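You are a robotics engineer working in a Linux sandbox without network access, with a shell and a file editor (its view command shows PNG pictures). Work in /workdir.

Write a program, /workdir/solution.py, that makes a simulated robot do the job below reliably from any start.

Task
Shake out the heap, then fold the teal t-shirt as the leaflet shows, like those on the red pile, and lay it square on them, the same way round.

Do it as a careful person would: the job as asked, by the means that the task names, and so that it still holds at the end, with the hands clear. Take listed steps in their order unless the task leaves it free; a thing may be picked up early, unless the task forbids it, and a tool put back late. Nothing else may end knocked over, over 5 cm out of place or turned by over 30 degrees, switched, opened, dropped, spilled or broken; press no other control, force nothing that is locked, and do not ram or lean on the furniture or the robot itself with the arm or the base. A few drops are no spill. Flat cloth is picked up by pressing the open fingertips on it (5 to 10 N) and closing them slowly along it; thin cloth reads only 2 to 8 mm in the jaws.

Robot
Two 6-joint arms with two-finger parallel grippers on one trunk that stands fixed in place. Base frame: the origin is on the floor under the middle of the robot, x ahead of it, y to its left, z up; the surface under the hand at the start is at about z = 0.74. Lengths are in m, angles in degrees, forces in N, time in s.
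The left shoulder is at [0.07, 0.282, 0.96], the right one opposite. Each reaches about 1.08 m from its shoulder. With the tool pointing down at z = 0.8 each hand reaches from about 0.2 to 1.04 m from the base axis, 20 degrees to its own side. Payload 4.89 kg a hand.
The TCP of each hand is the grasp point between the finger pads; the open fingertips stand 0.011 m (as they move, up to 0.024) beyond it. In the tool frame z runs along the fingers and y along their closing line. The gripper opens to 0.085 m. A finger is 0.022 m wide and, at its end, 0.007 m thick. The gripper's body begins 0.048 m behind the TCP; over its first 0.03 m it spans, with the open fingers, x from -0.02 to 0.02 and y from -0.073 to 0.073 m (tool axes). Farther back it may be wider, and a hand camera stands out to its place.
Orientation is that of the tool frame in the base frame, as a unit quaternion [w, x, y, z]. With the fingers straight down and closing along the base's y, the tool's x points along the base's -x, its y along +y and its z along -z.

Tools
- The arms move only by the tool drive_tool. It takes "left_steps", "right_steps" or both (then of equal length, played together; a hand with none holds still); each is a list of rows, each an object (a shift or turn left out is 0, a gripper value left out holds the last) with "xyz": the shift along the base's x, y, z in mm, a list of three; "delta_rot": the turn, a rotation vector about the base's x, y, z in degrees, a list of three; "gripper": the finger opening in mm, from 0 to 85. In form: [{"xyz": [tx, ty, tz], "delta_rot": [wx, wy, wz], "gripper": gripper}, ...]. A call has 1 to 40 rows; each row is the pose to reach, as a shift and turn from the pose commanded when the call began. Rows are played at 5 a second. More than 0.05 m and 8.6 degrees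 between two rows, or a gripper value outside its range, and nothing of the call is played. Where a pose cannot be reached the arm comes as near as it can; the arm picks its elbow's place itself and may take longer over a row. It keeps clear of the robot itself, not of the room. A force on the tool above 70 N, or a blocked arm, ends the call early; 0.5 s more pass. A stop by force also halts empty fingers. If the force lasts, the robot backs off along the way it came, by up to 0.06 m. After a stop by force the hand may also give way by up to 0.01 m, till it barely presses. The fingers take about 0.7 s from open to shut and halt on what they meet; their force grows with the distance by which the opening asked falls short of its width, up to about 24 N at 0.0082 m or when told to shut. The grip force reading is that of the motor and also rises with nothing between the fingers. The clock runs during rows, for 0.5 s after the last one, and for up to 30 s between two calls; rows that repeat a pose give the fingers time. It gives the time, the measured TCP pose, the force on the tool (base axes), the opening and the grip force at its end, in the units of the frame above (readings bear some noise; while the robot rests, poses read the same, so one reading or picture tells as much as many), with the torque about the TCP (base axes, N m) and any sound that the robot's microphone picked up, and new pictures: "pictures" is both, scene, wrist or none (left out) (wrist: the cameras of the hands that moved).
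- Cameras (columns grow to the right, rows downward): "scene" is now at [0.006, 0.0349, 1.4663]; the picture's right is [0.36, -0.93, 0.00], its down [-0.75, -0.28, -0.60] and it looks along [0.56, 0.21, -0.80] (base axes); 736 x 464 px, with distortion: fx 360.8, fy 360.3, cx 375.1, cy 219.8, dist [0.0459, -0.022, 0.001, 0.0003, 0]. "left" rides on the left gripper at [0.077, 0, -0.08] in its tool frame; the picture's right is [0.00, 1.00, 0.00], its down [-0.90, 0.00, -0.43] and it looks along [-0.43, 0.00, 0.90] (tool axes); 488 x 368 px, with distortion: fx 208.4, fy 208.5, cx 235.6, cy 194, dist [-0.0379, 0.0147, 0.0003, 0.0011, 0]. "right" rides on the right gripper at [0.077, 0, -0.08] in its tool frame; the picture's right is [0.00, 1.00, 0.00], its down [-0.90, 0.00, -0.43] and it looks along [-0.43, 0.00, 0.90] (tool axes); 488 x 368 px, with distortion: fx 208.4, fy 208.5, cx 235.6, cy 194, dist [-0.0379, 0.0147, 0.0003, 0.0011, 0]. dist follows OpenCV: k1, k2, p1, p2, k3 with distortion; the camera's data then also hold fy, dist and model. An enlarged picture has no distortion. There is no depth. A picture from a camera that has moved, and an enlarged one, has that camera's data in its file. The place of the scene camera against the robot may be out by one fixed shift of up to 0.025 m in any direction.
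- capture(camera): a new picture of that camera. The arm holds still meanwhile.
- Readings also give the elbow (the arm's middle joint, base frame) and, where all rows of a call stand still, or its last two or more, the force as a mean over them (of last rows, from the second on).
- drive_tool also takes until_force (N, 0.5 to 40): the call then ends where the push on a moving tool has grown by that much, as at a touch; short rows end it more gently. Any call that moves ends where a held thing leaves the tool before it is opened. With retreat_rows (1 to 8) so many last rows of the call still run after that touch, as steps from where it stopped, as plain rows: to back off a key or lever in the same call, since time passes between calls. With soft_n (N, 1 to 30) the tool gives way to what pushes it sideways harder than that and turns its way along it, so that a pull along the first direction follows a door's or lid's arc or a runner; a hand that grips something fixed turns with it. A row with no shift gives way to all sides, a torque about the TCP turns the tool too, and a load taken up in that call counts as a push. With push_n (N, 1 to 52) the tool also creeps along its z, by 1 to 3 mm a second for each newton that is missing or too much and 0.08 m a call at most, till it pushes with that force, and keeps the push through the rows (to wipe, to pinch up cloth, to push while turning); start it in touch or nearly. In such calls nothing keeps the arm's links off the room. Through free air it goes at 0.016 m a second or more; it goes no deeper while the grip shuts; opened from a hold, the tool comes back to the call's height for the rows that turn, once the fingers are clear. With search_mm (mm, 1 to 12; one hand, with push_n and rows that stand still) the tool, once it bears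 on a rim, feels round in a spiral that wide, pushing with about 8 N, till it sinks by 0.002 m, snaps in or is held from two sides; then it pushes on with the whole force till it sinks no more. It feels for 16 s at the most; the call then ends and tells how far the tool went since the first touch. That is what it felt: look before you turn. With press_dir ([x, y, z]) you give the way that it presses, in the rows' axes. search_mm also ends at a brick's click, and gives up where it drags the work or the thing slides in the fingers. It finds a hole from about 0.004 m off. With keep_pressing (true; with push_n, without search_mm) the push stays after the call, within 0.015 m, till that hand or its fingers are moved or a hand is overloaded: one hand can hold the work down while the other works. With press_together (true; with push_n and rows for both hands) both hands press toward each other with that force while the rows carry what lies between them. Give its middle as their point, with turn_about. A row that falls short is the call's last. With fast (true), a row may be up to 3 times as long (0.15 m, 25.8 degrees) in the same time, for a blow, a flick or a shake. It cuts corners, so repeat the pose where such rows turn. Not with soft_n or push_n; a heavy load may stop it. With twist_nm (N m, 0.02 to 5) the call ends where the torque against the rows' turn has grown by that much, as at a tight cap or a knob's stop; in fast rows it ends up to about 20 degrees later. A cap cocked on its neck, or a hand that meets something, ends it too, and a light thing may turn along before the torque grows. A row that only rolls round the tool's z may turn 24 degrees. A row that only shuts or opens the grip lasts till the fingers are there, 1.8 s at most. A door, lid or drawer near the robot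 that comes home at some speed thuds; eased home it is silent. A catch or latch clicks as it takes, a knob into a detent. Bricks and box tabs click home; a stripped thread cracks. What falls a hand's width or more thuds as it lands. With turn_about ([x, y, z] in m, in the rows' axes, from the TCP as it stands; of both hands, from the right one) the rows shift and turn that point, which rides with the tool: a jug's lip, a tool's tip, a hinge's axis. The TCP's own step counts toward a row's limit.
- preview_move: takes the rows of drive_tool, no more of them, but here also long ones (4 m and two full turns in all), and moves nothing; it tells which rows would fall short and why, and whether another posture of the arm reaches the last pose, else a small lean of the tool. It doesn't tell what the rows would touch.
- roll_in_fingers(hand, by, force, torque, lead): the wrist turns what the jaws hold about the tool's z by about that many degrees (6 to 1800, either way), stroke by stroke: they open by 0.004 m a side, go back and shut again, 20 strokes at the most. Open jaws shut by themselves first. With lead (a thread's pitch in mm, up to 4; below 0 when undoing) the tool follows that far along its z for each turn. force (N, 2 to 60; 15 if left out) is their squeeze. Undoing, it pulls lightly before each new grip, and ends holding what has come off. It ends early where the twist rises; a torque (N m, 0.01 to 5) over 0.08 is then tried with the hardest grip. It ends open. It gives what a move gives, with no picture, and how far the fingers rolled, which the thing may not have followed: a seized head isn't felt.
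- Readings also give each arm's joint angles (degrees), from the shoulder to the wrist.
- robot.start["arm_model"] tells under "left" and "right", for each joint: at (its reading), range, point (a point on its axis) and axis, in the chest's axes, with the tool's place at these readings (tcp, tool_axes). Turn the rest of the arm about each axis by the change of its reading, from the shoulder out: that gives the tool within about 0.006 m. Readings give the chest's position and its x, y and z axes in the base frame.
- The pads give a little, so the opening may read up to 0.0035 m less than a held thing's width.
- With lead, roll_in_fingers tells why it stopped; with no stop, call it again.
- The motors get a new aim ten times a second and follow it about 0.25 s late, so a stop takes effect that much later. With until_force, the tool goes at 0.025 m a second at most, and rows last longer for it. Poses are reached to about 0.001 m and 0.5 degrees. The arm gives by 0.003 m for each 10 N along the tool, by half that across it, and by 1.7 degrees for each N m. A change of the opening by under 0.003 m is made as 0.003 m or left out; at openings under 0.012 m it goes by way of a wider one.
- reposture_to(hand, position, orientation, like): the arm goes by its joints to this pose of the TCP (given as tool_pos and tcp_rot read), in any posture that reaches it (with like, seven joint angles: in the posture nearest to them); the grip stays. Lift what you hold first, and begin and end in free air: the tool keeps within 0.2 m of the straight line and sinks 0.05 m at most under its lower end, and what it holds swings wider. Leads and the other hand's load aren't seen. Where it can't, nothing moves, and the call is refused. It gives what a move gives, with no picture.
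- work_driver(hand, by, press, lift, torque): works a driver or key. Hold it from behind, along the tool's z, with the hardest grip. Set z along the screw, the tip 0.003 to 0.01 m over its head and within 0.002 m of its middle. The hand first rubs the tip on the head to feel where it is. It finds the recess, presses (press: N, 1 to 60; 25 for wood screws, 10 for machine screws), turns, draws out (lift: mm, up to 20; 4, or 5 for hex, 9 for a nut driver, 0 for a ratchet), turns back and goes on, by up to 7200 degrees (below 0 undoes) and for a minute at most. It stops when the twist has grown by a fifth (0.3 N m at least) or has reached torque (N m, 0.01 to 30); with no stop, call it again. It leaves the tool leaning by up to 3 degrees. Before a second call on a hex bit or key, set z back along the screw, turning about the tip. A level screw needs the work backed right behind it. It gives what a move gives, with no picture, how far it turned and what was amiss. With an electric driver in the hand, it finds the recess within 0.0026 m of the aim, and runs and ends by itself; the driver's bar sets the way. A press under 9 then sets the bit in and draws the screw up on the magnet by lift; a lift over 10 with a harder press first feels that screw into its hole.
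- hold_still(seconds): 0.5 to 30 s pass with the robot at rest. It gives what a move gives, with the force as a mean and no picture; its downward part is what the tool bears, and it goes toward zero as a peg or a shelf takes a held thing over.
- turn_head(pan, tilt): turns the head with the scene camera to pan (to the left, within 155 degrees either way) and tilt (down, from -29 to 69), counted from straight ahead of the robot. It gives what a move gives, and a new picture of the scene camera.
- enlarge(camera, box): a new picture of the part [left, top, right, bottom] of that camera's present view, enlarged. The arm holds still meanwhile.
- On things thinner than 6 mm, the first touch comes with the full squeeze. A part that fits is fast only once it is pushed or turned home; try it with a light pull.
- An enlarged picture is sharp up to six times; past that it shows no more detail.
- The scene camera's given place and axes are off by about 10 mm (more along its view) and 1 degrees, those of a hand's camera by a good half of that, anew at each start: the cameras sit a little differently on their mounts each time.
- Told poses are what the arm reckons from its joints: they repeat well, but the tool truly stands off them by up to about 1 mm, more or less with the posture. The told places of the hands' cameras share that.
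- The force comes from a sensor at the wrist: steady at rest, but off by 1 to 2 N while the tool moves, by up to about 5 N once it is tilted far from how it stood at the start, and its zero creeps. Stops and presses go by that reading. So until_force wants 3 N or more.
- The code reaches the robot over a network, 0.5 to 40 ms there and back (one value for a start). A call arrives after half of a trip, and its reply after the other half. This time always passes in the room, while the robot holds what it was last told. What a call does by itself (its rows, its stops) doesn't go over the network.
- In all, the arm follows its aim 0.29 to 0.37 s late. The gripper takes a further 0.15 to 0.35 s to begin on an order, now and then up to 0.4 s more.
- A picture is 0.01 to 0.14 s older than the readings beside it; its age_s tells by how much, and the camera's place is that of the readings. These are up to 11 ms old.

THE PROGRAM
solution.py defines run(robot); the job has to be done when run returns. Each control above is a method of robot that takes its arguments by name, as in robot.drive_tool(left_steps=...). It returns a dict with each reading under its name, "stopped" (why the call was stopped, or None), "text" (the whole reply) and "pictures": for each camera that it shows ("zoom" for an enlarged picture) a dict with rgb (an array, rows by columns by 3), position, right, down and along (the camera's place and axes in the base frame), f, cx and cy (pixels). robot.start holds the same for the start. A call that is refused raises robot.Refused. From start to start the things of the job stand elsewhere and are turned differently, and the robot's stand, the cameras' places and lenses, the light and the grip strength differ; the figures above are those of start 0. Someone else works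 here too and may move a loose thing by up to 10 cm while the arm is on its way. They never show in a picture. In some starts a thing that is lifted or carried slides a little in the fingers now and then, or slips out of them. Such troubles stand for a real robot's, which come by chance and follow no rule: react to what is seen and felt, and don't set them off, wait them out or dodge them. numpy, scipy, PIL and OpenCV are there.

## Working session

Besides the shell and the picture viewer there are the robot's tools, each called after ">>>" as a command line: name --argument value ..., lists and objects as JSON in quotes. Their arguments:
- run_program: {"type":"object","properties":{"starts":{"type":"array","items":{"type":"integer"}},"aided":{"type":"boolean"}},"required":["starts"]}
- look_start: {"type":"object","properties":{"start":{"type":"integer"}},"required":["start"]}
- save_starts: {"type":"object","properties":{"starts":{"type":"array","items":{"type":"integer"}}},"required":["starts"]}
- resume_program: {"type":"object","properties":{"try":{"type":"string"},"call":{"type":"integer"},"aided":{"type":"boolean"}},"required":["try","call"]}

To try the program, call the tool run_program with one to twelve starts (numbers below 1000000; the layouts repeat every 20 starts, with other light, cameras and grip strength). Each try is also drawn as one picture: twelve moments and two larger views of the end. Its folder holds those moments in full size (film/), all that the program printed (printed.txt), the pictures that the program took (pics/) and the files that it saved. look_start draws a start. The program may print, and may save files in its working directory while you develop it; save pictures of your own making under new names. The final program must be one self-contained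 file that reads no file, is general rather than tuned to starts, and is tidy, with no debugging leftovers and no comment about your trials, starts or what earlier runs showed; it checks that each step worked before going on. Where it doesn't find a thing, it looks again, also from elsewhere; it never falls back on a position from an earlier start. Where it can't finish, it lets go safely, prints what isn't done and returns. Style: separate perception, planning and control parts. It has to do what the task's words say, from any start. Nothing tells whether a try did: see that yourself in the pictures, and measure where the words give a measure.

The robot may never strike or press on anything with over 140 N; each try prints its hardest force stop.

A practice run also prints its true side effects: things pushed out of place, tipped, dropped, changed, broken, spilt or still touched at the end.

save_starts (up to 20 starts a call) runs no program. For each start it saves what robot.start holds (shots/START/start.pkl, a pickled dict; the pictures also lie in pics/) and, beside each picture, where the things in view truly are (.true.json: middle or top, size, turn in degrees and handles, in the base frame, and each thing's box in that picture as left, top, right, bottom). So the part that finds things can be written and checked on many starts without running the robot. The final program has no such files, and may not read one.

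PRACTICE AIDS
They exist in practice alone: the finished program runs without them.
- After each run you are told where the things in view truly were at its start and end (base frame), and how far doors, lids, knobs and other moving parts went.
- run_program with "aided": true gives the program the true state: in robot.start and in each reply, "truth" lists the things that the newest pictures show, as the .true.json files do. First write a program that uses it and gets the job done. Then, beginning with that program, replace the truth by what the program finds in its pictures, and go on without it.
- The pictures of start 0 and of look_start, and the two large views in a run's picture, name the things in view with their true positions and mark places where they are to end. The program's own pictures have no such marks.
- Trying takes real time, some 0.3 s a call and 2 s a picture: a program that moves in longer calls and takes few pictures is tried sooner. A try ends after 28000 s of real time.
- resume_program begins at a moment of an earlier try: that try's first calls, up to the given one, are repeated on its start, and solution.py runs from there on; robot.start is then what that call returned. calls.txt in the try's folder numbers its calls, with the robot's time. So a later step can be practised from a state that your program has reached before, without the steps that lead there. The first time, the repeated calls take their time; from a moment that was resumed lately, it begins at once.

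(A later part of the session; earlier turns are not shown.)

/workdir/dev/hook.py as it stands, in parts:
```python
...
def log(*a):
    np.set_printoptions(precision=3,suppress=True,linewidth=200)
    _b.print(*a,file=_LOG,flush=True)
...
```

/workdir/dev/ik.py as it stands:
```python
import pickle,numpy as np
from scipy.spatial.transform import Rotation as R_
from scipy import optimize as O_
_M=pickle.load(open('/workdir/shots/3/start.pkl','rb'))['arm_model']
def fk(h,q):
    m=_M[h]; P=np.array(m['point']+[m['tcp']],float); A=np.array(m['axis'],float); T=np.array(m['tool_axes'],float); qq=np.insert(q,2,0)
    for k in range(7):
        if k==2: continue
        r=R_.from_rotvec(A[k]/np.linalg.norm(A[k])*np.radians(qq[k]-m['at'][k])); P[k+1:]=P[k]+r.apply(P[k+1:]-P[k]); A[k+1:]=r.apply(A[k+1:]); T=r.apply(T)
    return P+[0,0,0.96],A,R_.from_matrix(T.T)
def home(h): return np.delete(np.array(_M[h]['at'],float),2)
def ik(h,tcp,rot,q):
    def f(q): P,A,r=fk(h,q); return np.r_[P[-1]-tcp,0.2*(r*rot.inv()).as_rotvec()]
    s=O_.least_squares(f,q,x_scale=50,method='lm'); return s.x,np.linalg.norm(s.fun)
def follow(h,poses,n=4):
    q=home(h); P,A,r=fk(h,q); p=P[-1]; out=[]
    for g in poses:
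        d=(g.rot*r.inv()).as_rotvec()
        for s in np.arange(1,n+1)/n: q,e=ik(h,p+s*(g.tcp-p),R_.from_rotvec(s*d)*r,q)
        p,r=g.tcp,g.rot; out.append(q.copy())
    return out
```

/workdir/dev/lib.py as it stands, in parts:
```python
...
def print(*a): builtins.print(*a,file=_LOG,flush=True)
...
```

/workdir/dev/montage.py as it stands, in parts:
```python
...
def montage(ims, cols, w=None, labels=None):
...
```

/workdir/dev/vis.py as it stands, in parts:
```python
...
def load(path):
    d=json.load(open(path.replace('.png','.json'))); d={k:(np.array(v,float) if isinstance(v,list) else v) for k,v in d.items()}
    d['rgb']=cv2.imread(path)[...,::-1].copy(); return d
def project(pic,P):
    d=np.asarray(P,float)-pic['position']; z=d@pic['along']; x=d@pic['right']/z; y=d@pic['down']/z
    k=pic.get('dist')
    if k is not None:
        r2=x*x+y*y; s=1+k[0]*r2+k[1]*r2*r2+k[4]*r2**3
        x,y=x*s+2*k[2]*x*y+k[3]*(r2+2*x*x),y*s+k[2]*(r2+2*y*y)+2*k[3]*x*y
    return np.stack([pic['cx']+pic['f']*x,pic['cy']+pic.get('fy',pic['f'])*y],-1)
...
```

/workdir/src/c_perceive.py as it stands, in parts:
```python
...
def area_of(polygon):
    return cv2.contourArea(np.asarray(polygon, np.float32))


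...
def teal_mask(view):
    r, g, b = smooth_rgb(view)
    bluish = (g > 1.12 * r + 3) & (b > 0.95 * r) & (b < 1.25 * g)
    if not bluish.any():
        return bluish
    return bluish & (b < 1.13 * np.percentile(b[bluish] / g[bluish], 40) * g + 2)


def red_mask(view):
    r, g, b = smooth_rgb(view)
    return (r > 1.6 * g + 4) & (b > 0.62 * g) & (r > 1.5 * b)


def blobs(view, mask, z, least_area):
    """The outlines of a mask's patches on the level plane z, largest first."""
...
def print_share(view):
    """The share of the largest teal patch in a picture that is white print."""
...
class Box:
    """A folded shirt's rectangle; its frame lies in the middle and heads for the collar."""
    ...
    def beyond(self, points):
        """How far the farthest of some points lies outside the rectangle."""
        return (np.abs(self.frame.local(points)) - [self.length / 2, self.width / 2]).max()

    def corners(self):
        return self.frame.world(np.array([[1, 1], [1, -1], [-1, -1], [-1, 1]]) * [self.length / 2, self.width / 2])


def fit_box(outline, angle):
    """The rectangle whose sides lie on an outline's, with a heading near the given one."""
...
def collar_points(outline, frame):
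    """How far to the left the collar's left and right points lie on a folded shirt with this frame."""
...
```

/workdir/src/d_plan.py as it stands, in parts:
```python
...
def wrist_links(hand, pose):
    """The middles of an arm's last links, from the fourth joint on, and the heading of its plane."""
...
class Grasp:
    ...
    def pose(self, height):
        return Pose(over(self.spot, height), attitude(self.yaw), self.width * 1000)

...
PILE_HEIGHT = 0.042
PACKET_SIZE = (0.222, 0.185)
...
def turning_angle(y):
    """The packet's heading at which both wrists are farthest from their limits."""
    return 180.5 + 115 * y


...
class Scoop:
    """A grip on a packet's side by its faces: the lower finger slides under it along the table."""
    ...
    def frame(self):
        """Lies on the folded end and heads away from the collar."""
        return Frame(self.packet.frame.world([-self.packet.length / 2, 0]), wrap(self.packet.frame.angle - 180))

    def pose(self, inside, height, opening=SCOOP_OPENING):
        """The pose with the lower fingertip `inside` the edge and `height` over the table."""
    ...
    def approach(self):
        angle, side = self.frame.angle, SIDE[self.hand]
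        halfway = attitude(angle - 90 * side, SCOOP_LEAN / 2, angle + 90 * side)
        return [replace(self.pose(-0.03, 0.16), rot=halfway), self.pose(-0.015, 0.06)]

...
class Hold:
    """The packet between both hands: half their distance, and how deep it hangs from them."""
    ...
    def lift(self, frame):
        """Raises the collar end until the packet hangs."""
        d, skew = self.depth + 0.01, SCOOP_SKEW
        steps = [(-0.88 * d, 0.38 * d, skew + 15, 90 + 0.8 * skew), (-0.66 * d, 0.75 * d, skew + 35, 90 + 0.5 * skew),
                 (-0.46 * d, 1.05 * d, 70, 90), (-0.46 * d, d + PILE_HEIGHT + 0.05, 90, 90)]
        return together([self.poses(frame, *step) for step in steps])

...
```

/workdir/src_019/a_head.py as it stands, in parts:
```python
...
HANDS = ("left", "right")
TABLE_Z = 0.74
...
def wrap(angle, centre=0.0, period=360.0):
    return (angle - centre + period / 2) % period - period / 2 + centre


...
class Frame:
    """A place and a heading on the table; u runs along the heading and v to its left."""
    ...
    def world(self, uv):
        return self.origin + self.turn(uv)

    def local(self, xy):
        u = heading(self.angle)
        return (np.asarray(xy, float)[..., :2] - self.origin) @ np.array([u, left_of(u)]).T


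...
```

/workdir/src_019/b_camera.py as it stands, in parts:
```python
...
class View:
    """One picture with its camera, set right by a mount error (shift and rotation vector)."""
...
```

```bash
cd /workdir; cat > dev/t13.py <<'E'
import sys,glob,pickle
exec(''.join(open(f).read() for f in sorted(glob.glob('src/[a-d]_*.py'))))
exec(open('dev/ik.py').read())
np.set_printoptions(precision=3,suppress=True,linewidth=200)
print(_M['right']['range'])
for x,y in((.555,.03),(.555,.094),(.555,.13),(.555,.16),(.6,.13)):
    B=Box(Frame(np.array([x,y]),turning_angle(y)),.24,.19)
    for h in HANDS:
        s=Scoop(B,h); hold=Hold(.085,.153)
        way=s.approach()+[s.pose(-.015,0),s.pose(.006,0)]+hold.lift(s.frame)[h]
        qs=follow(h,way); P,A,r=fk(h,qs[3])
        print(x,y,h,'q',qs[3].round(0),'qmin',np.min(qs,0).round(0),'qmax',np.max(qs,0).round(0)); print('     links',wrist_links(h,way[3])[0].round(3).tolist())
E
python dev/t13.py
```

```text
[[-170.0, 170.0], [-95.0, 112.0], [0.0, 0.0], [2.0, 164.0], [-66.0, 273.0], [-170.0, 170.0], [-175.0, 175.0]]
0.555 0.03 left q [  -2.   43.  137.  201.   39. -153.] qmin [  -6.    4.  113.  123.   36. -158.] qmax [  4.  43. 141. 201.  63. -81.]
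     links [[0.354, 0.298, 0.881], [0.35, 0.388, 0.881], [0.347, 0.448, 0.881], [0.447, 0.302, 0.917], [0.479, 0.209, 0.846]]
0.555 0.03 right q [   4.   43.  129.  192.   39. -155.] qmin [   1.   11.  104.  119.   36. -159.] qmax [ 10.  43. 133. 192.  63. -83.]
     links [[0.391, -0.261, 0.883], [0.398, -0.351, 0.883], [0.402, -0.411, 0.883], [0.485, -0.255, 0.917], [0.504, -0.158, 0.846]]
0.555 0.094 left q [ -11.   43.  144.  208.   39. -155.] qmin [ -14.   -2.  120.  122.   36. -160.] qmax [ -3.  43. 148. 208.  63. -81.]
     links [[0.321, 0.333, 0.883], [0.304, 0.421, 0.883], [0.293, 0.48, 0.883], [0.413, 0.35, 0.917], [0.456, 0.262, 0.846]]
0.555 0.094 right q [  11.   44.  120.  184.   38. -157.] qmin [   8.   17.   93.  115.   36. -160.] qmax [ 16.  44. 123. 184.  63. -85.]
     links [[0.429, -0.215, 0.885], [0.446, -0.303, 0.885], [0.457, -0.362, 0.885], [0.522, -0.197, 0.917], [0.528, -0.099, 0.846]]
0.555 0.13 left q [ -16.   43.  148.  210.   39. -156.] qmin [ -20.   -5.  123.  121.   36. -162.] qmax [ -8.  43. 152. 210.  63. -81.]
     links [[0.304, 0.35, 0.884], [0.279, 0.436, 0.884], [0.263, 0.494, 0.884], [0.395, 0.375, 0.917], [0.445, 0.29, 0.846]]
0.555 0.13 right q [  14.   46.  115.  178.   38. -158.] qmin [  12.   21.   86.  112.   36. -161.] qmax [ 19.  46. 118. 178.  63. -86.]
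     links [[0.451, -0.186, 0.887], [0.472, -0.273, 0.887], [0.487, -0.331, 0.887], [0.543, -0.163, 0.917], [0.542, -0.064, 0.846]]
0.555 0.16 left q [ -20.   44.  151.  213.   38. -157.] qmin [ -24.   -8.  125.  120.   36. -164.] qmax [-11.  44. 155. 213.  63. -82.]
     links [[0.291, 0.362, 0.886], [0.26, 0.447, 0.886], [0.239, 0.503, 0.886], [0.38, 0.395, 0.917], [0.435, 0.313, 0.846]]
0.555 0.16 right q [  16.   47.  110.  173.   38. -159.] qmin [  14.   25.   80.  108.   36. -163.] qmax [ 21.  47. 112. 173.  63. -87.]
     links [[0.469, -0.16, 0.889], [0.494, -0.246, 0.889], [0.511, -0.304, 0.889], [0.561, -0.133, 0.917], [0.554, -0.034, 0.846]]
0.6 0.13 left q [ -14.   43.  141.  205.   39. -153.] qmin [ -17.    2.  116.  123.   36. -158.] qmax [ -7.  43. 145. 205.  63. -80.]
     links [[0.349, 0.353, 0.881], [0.328, 0.44, 0.881], [0.314, 0.499, 0.881], [0.44, 0.375, 0.917], [0.49, 0.29, 0.846]]
0.6 0.13 right q [  13.   48.  108.  172.   38. -160.] qmin [  11.   26.   78.  107.   36. -163.] qmax [ 18.  48. 111. 172.  63. -87.]
     links [[0.495, -0.184, 0.889], [0.515, -0.272, 0.889], [0.528, -0.33, 0.889], [0.588, -0.163, 0.917], [0.587, -0.064, 0.846]]
```

```bash
cd /workdir; cat dev/vis.py | head -30; cat > dev/t14.py <<'E'
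import sys,glob,re,ast,json,cv2,numpy as np
sys.path.insert(0,'dev'); from montage import montage; from vis import load
exec(''.join(open(f).read() for f in sorted(glob.glob('src/[a-d]_*.py'))))
np.set_printoptions(precision=0,suppress=True,linewidth=200)
ims=[];lab=[]
for run in sys.argv[1].split(','):
  for d in sorted(glob.glob(f'runs/{run}_*')):
    L=open(d+'/log.txt').read().split('\n'); caps=[]
    for i,l in enumerate(L):
        m=re.match(r'  #(\d+) capture',l)
        if m: caps.append(int(m[1]))
        m=re.match(r'  PILE Box\(frame=Frame\(origin=array\(\[(.*?)\]\), angle=(?:np.float64\()?([-\d.e]+)',l)
        if not m: continue
        pile=Box(Frame(np.array([float(x) for x in m[1].split(',')]),float(m[2])),*PACKET_SIZE)
        views=[View(load(f'{d}/pics/{c:03d}_right.png')) for c in caps[-2:]]
        os_=[[o for o in blobs(v,teal_mask(v),TABLE_Z+PILE_HEIGHT+.016,.015) if np.linalg.norm(o.mean(0)-pile.frame.origin)<.16][0] for v in views]
        bs=[fit_box(o,pile.frame.angle) for o in os_]
        c=pile.frame.local(np.mean([b.corners() for b in bs],0))-pile.frame.local(pile.corners())
        bare=[sum(map(area_of,blobs(v,red_mask(v),TABLE_Z+PILE_HEIGHT,0.0)))*1e4 for v in views]
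        pts=np.mean([collar_points(o,pile.frame) for o in os_],0)*1000
        fill=np.mean([area_of(o)/b.length/b.width for o,b in zip(os_,bs)])
        tr=[x for x in L[:i] if 'ONPILE endhead' in x]; top=tr[-1].split()[-1] if tr else ''
        s=d[14:]; rej=any('!! inspect' in x for x in L[i:i+3])
        print(s.ljust(4),'off %2.0f'%(np.abs(c).max()*1000),'size %.0fx%.0f'%(np.mean([b.length for b in bs])*1000,np.mean([b.width for b in bs])*1000),'ang %5.1f'%np.mean([wrap(b.frame.angle-pile.frame.angle) for b in bs]),'beyond',np.array([b.beyond(o) for o,b in zip(os_,bs)])*1000,'bare',np.array(bare),'collar mid %.0f span %.0f'%(pts.mean(),pts[0]-pts[1]),'fill %.2f'%fill,'print %.3f'%print_share(views[1]),'top',top,'REJ' if rej else '')
        uv=np.stack(np.meshgrid(np.linspace(.15,-.15,300),np.linspace(.15,-.15,300),indexing='ij'),-1); px=views[1].project(np.dstack([pile.frame.world(uv),np.full((300,300),.798)])).astype(np.float32)
        im=cv2.remap(views[1].rgb,px[...,0],px[...,1],cv2.INTER_CUBIC)[...,::-1].copy(); cv2.rectangle(im,(150-92,150-111),(150+92,150+111),(0,255,255),1); ims.append(im); lab.append(s+(' REJ' if rej else ''))
cv2.imwrite('v/a.png',montage(ims,6,300,lab))
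E
python dev/t14.py 016,019,020
```

```text
import json, numpy as np, cv2
def load(path):
    d=json.load(open(path.replace('.png','.json'))); d={k:(np.array(v,float) if isinstance(v,list) else v) for k,v in d.items()}
    d['rgb']=cv2.imread(path)[...,::-1].copy(); return d
def project(pic,P):
    d=np.asarray(P,float)-pic['position']; z=d@pic['along']; x=d@pic['right']/z; y=d@pic['down']/z
    k=pic.get('dist')
    if k is not None:
        r2=x*x+y*y; s=1+k[0]*r2+k[1]*r2*r2+k[4]*r2**3
        x,y=x*s+2*k[2]*x*y+k[3]*(r2+2*x*x),y*s+k[2]*(r2+2*y*y)+2*k[3]*x*y
    return np.stack([pic['cx']+pic['f']*x,pic['cy']+pic.get('fy',pic['f'])*y],-1)
def ortho(pic,x0,x1,y0,y1,z=0.743,res=0.001):
    X,Y=np.meshgrid(np.arange(x1,x0,-res),np.arange(y1,y0,-res),indexing='ij')
    uv=project(pic,np.stack([X,Y,np.full_like(X,z)],-1)).astype(np.float32)
    return cv2.remap(pic['rgb'],uv[...,0],uv[...,1],cv2.INTER_CUBIC)Traceback (most recent call last):
  File "/workdir/dev/t14.py", line 15, in <module>
    views=[View(load(f'{d}/pics/{c:03d}_right.png')) for c in caps[-2:]]
                ~~~~^^^^^^^^^^^^^^^^^^^^^^^^^^^^^^^
  File "/workdir/dev/vis.py", line 3, in load
    d=json.load(open(path.replace('.png','.json'))); d={k:(np.array(v,float) if isinstance(v,list) else v) for k,v in d.items()}
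                ~~~~^^^^^^^^^^^^^^^^^^^^^^^^^^^^^^
FileNotFoundError: [Errno 2] No such file or directory: 'runs/016_start21/pics/083_right.json'
```

View /workdir/v/a.png

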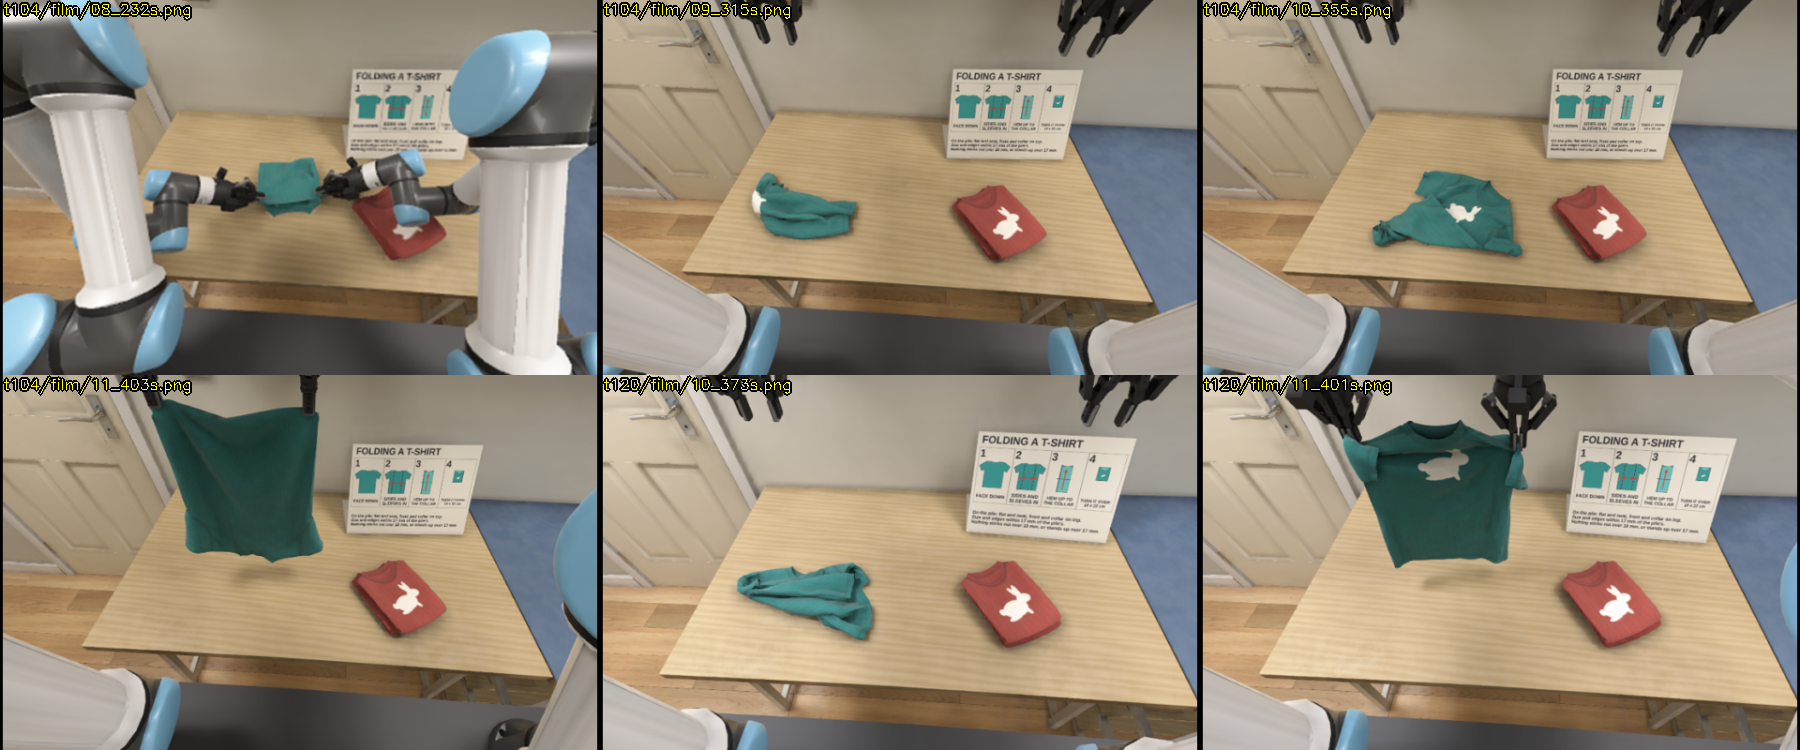

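```bash
cd /workdir; ls runs/016_start21/pics | grep png | tr '\n' ' '; echo; ls runs/020_start107/pics | grep png | tr '\n' ' '; grep -n "capture" runs/020_start107/log.txt | tail -4 | cut -c1-40
```

```text
000_left.png 000_right.png 000_scene.png 001_scene.png 004_zoom.png 005_zoom.png 009_zoom.png 010_zoom.png 013_zoom.png 014_zoom.png 017_scene.png 018_scene.png 019_zoom.png 031_scene.png 032_zoom.png 044_scene.png 045_zoom.png 057_scene.png 058_zoom.png 065_scene.png 066_zoom.png 068_right.png 070_right.png 073_scene.png 074_zoom.png 084_zoom.png 089_zoom.png 093_zoom.png 102_right.png 104_right.png 106_zoom.png 
000_left.png 000_right.png 000_scene.png 001_scene.png 004_zoom.png 005_zoom.png 008_zoom.png 009_zoom.png 013_zoom.png 014_zoom.png 016_scene.png 017_scene.png 018_zoom.png 032_scene.png 033_zoom.png 042_scene.png 043_zoom.png 054_zoom.png 060_scene.png 061_zoom.png 072_zoom.png 073_zoom.png 081_scene.png 082_zoom.png 093_zoom.png 099_scene.png 100_zoom.png 111_zoom.png 117_scene.png 118_zoom.png 128_zoom.png 129_zoom.png 136_scene.png 137_zoom.png 147_scene.png 148_zoom.png 154_scene.png 155_zoom.png 166_scene.png 167_zoom.png 178_scene.png 179_zoom.png 185_scene.png 186_zoom.png 188_right.png 190_right.png 192_scene.png 193_zoom.png 201_zoom.png 204_zoom.png 208_zoom.png 211_zoom.png 217_right.png 219_right.png 226_right.png 228_right.png 230_zoom.png 281:  #190 capture TRUE [[0.574, -0.374,
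283:  #192 capture TRUE [[0.574, -0.374,
292:  #198 capture TRUE [[0.574, -0.374,
294:  #200 capture TRUE [[0.574, -0.374,
```

```bash
cd /workdir; python - <<'E'
s=open('dev/t14.py').read()
s=s.replace("""        m=re.match(r'  #(\\d+) capture',l)
        if m: caps.append(int(m[1]))
""","""        if l.startswith('> measure'): caps+=[len(caps)+1,len(caps)+2]
""").replace("load(f'{d}/pics/{c:03d}_right.png')","load(sorted(glob.glob(d+'/pics/*_right.png'))[c])")
open('dev/t14.py','w').write(s)
E
python dev/t14.py 016,019,020
```

```text
21   off 13 size 217x189 ang   3.5 beyond [5. 5.] bare [0. 0.] collar mid -8 span 92 fill 0.96 print 0.141 top 0.815 
25   off  8 size 209x175 ang  -0.8 beyond [3. 4.] bare [0. 0.] collar mid -2 span 93 fill 0.96 print 0.144 top 0.813 
26   off 13 size 197x180 ang   0.0 beyond [7. 7.] bare [0. 0.] collar mid 0 span 94 fill 0.96 print 0.161 top 0.821 
28   off 22 size 204x180 ang  -6.0 beyond [6. 6.] bare [0. 0.] collar mid -6 span 75 fill 0.93 print 0.138 top 0.821 REJ
32   off  3 size 220x187 ang   0.2 beyond [4. 5.] bare [0. 0.] collar mid 0 span 90 fill 0.95 print 0.151 top 0.819 
33   off 18 size 207x186 ang  -4.0 beyond [9. 9.] bare [0. 0.] collar mid 2 span 88 fill 0.96 print 0.157 top 0.819 
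34   off  6 size 216x177 ang  -1.0 beyond [10. 10.] bare [0. 0.] collar mid -3 span 85 fill 0.94 print 0.165 top 0.82 
36   off 12 size 209x187 ang   0.0 beyond [5. 4.] bare [0. 0.] collar mid -4 span 83 fill 0.94 print 0.152 top 0.821 
37   off  8 size 214x184 ang   2.5 beyond [5. 5.] bare [0. 0.] collar mid 5 span 76 fill 0.96 print 0.154 top 0.819 
62   off 76 size 156x237 ang   1.8 beyond [10.  8.] bare [59. 60.] collar mid 7 span 141 fill 0.90 print 0.000 top 0.827 REJ
63   off 13 size 211x189 ang  -1.8 beyond [4. 5.] bare [0. 0.] collar mid 3 span 107 fill 0.95 print 0.144 top 0.817 
70   off 11 size 212x190 ang  -2.2 beyond [5. 5.] bare [0. 0.] collar mid 7 span 81 fill 0.95 print 0.138 top 0.816 
78   off 39 size 191x188 ang   5.5 beyond [19. 19.] bare [31. 33.] collar mid -2 span 134 fill 0.92 print 0.000 top 0.836 REJ
82   off 49 size 203x201 ang   7.0 beyond [12. 11.] bare [41. 38.] collar mid -0 span 155 fill 0.90 print 0.000 top 0.832 REJ
89   off 54 size 232x213 ang  11.5 beyond [18. 19.] bare [31. 32.] collar mid -1 span 154 fill 0.90 print 0.000 top 0.831 REJ
100  off 19 size 200x184 ang  -2.0 beyond [8. 8.] bare [42. 41.] collar mid -13 span 58 fill 0.92 print 0.130 top 0.823 
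104  off 24 size 210x199 ang  -4.5 beyond [4. 5.] bare [1. 1.] collar mid -5 span 92 fill 0.93 print 0.147 top 0.817 REJ
107  off 15 size 229x205 ang   2.2 beyond [6. 6.] bare [3. 0.] collar mid -7 span 100 fill 0.94 print 0.128 top 0.816 
109  off 15 size 211x189 ang  -2.8 beyond [5. 4.] bare [0. 0.] collar mid 1 span 89 fill 0.95 print 0.126 top 0.816 
111  off 14 size 220x198 ang   4.0 beyond [6. 6.] bare [2. 0.] collar mid -4 span 88 fill 0.93 print 0.140 top 0.817 
118  off 20 size 216x211 ang   0.8 beyond [ 9. 10.] bare [0. 0.] collar mid 6 span 91 fill 0.95 print 0.130 top 0.827 
120  off 61 size 242x185 ang -17.8 beyond [20. 21.] bare [21. 20.] collar mid 18 span 70 fill 0.93 print 0.000 top 0.827 REJ
127  off 13 size 216x198 ang   2.2 beyond [5. 5.] bare [1. 1.] collar mid 5 span 113 fill 0.92 print 0.129 top 0.82 
138  off 16 size 209x211 ang  -1.2 beyond [6. 6.] bare [0. 0.] collar mid 1 span 84 fill 0.93 print 0.129 top 0.818 
```

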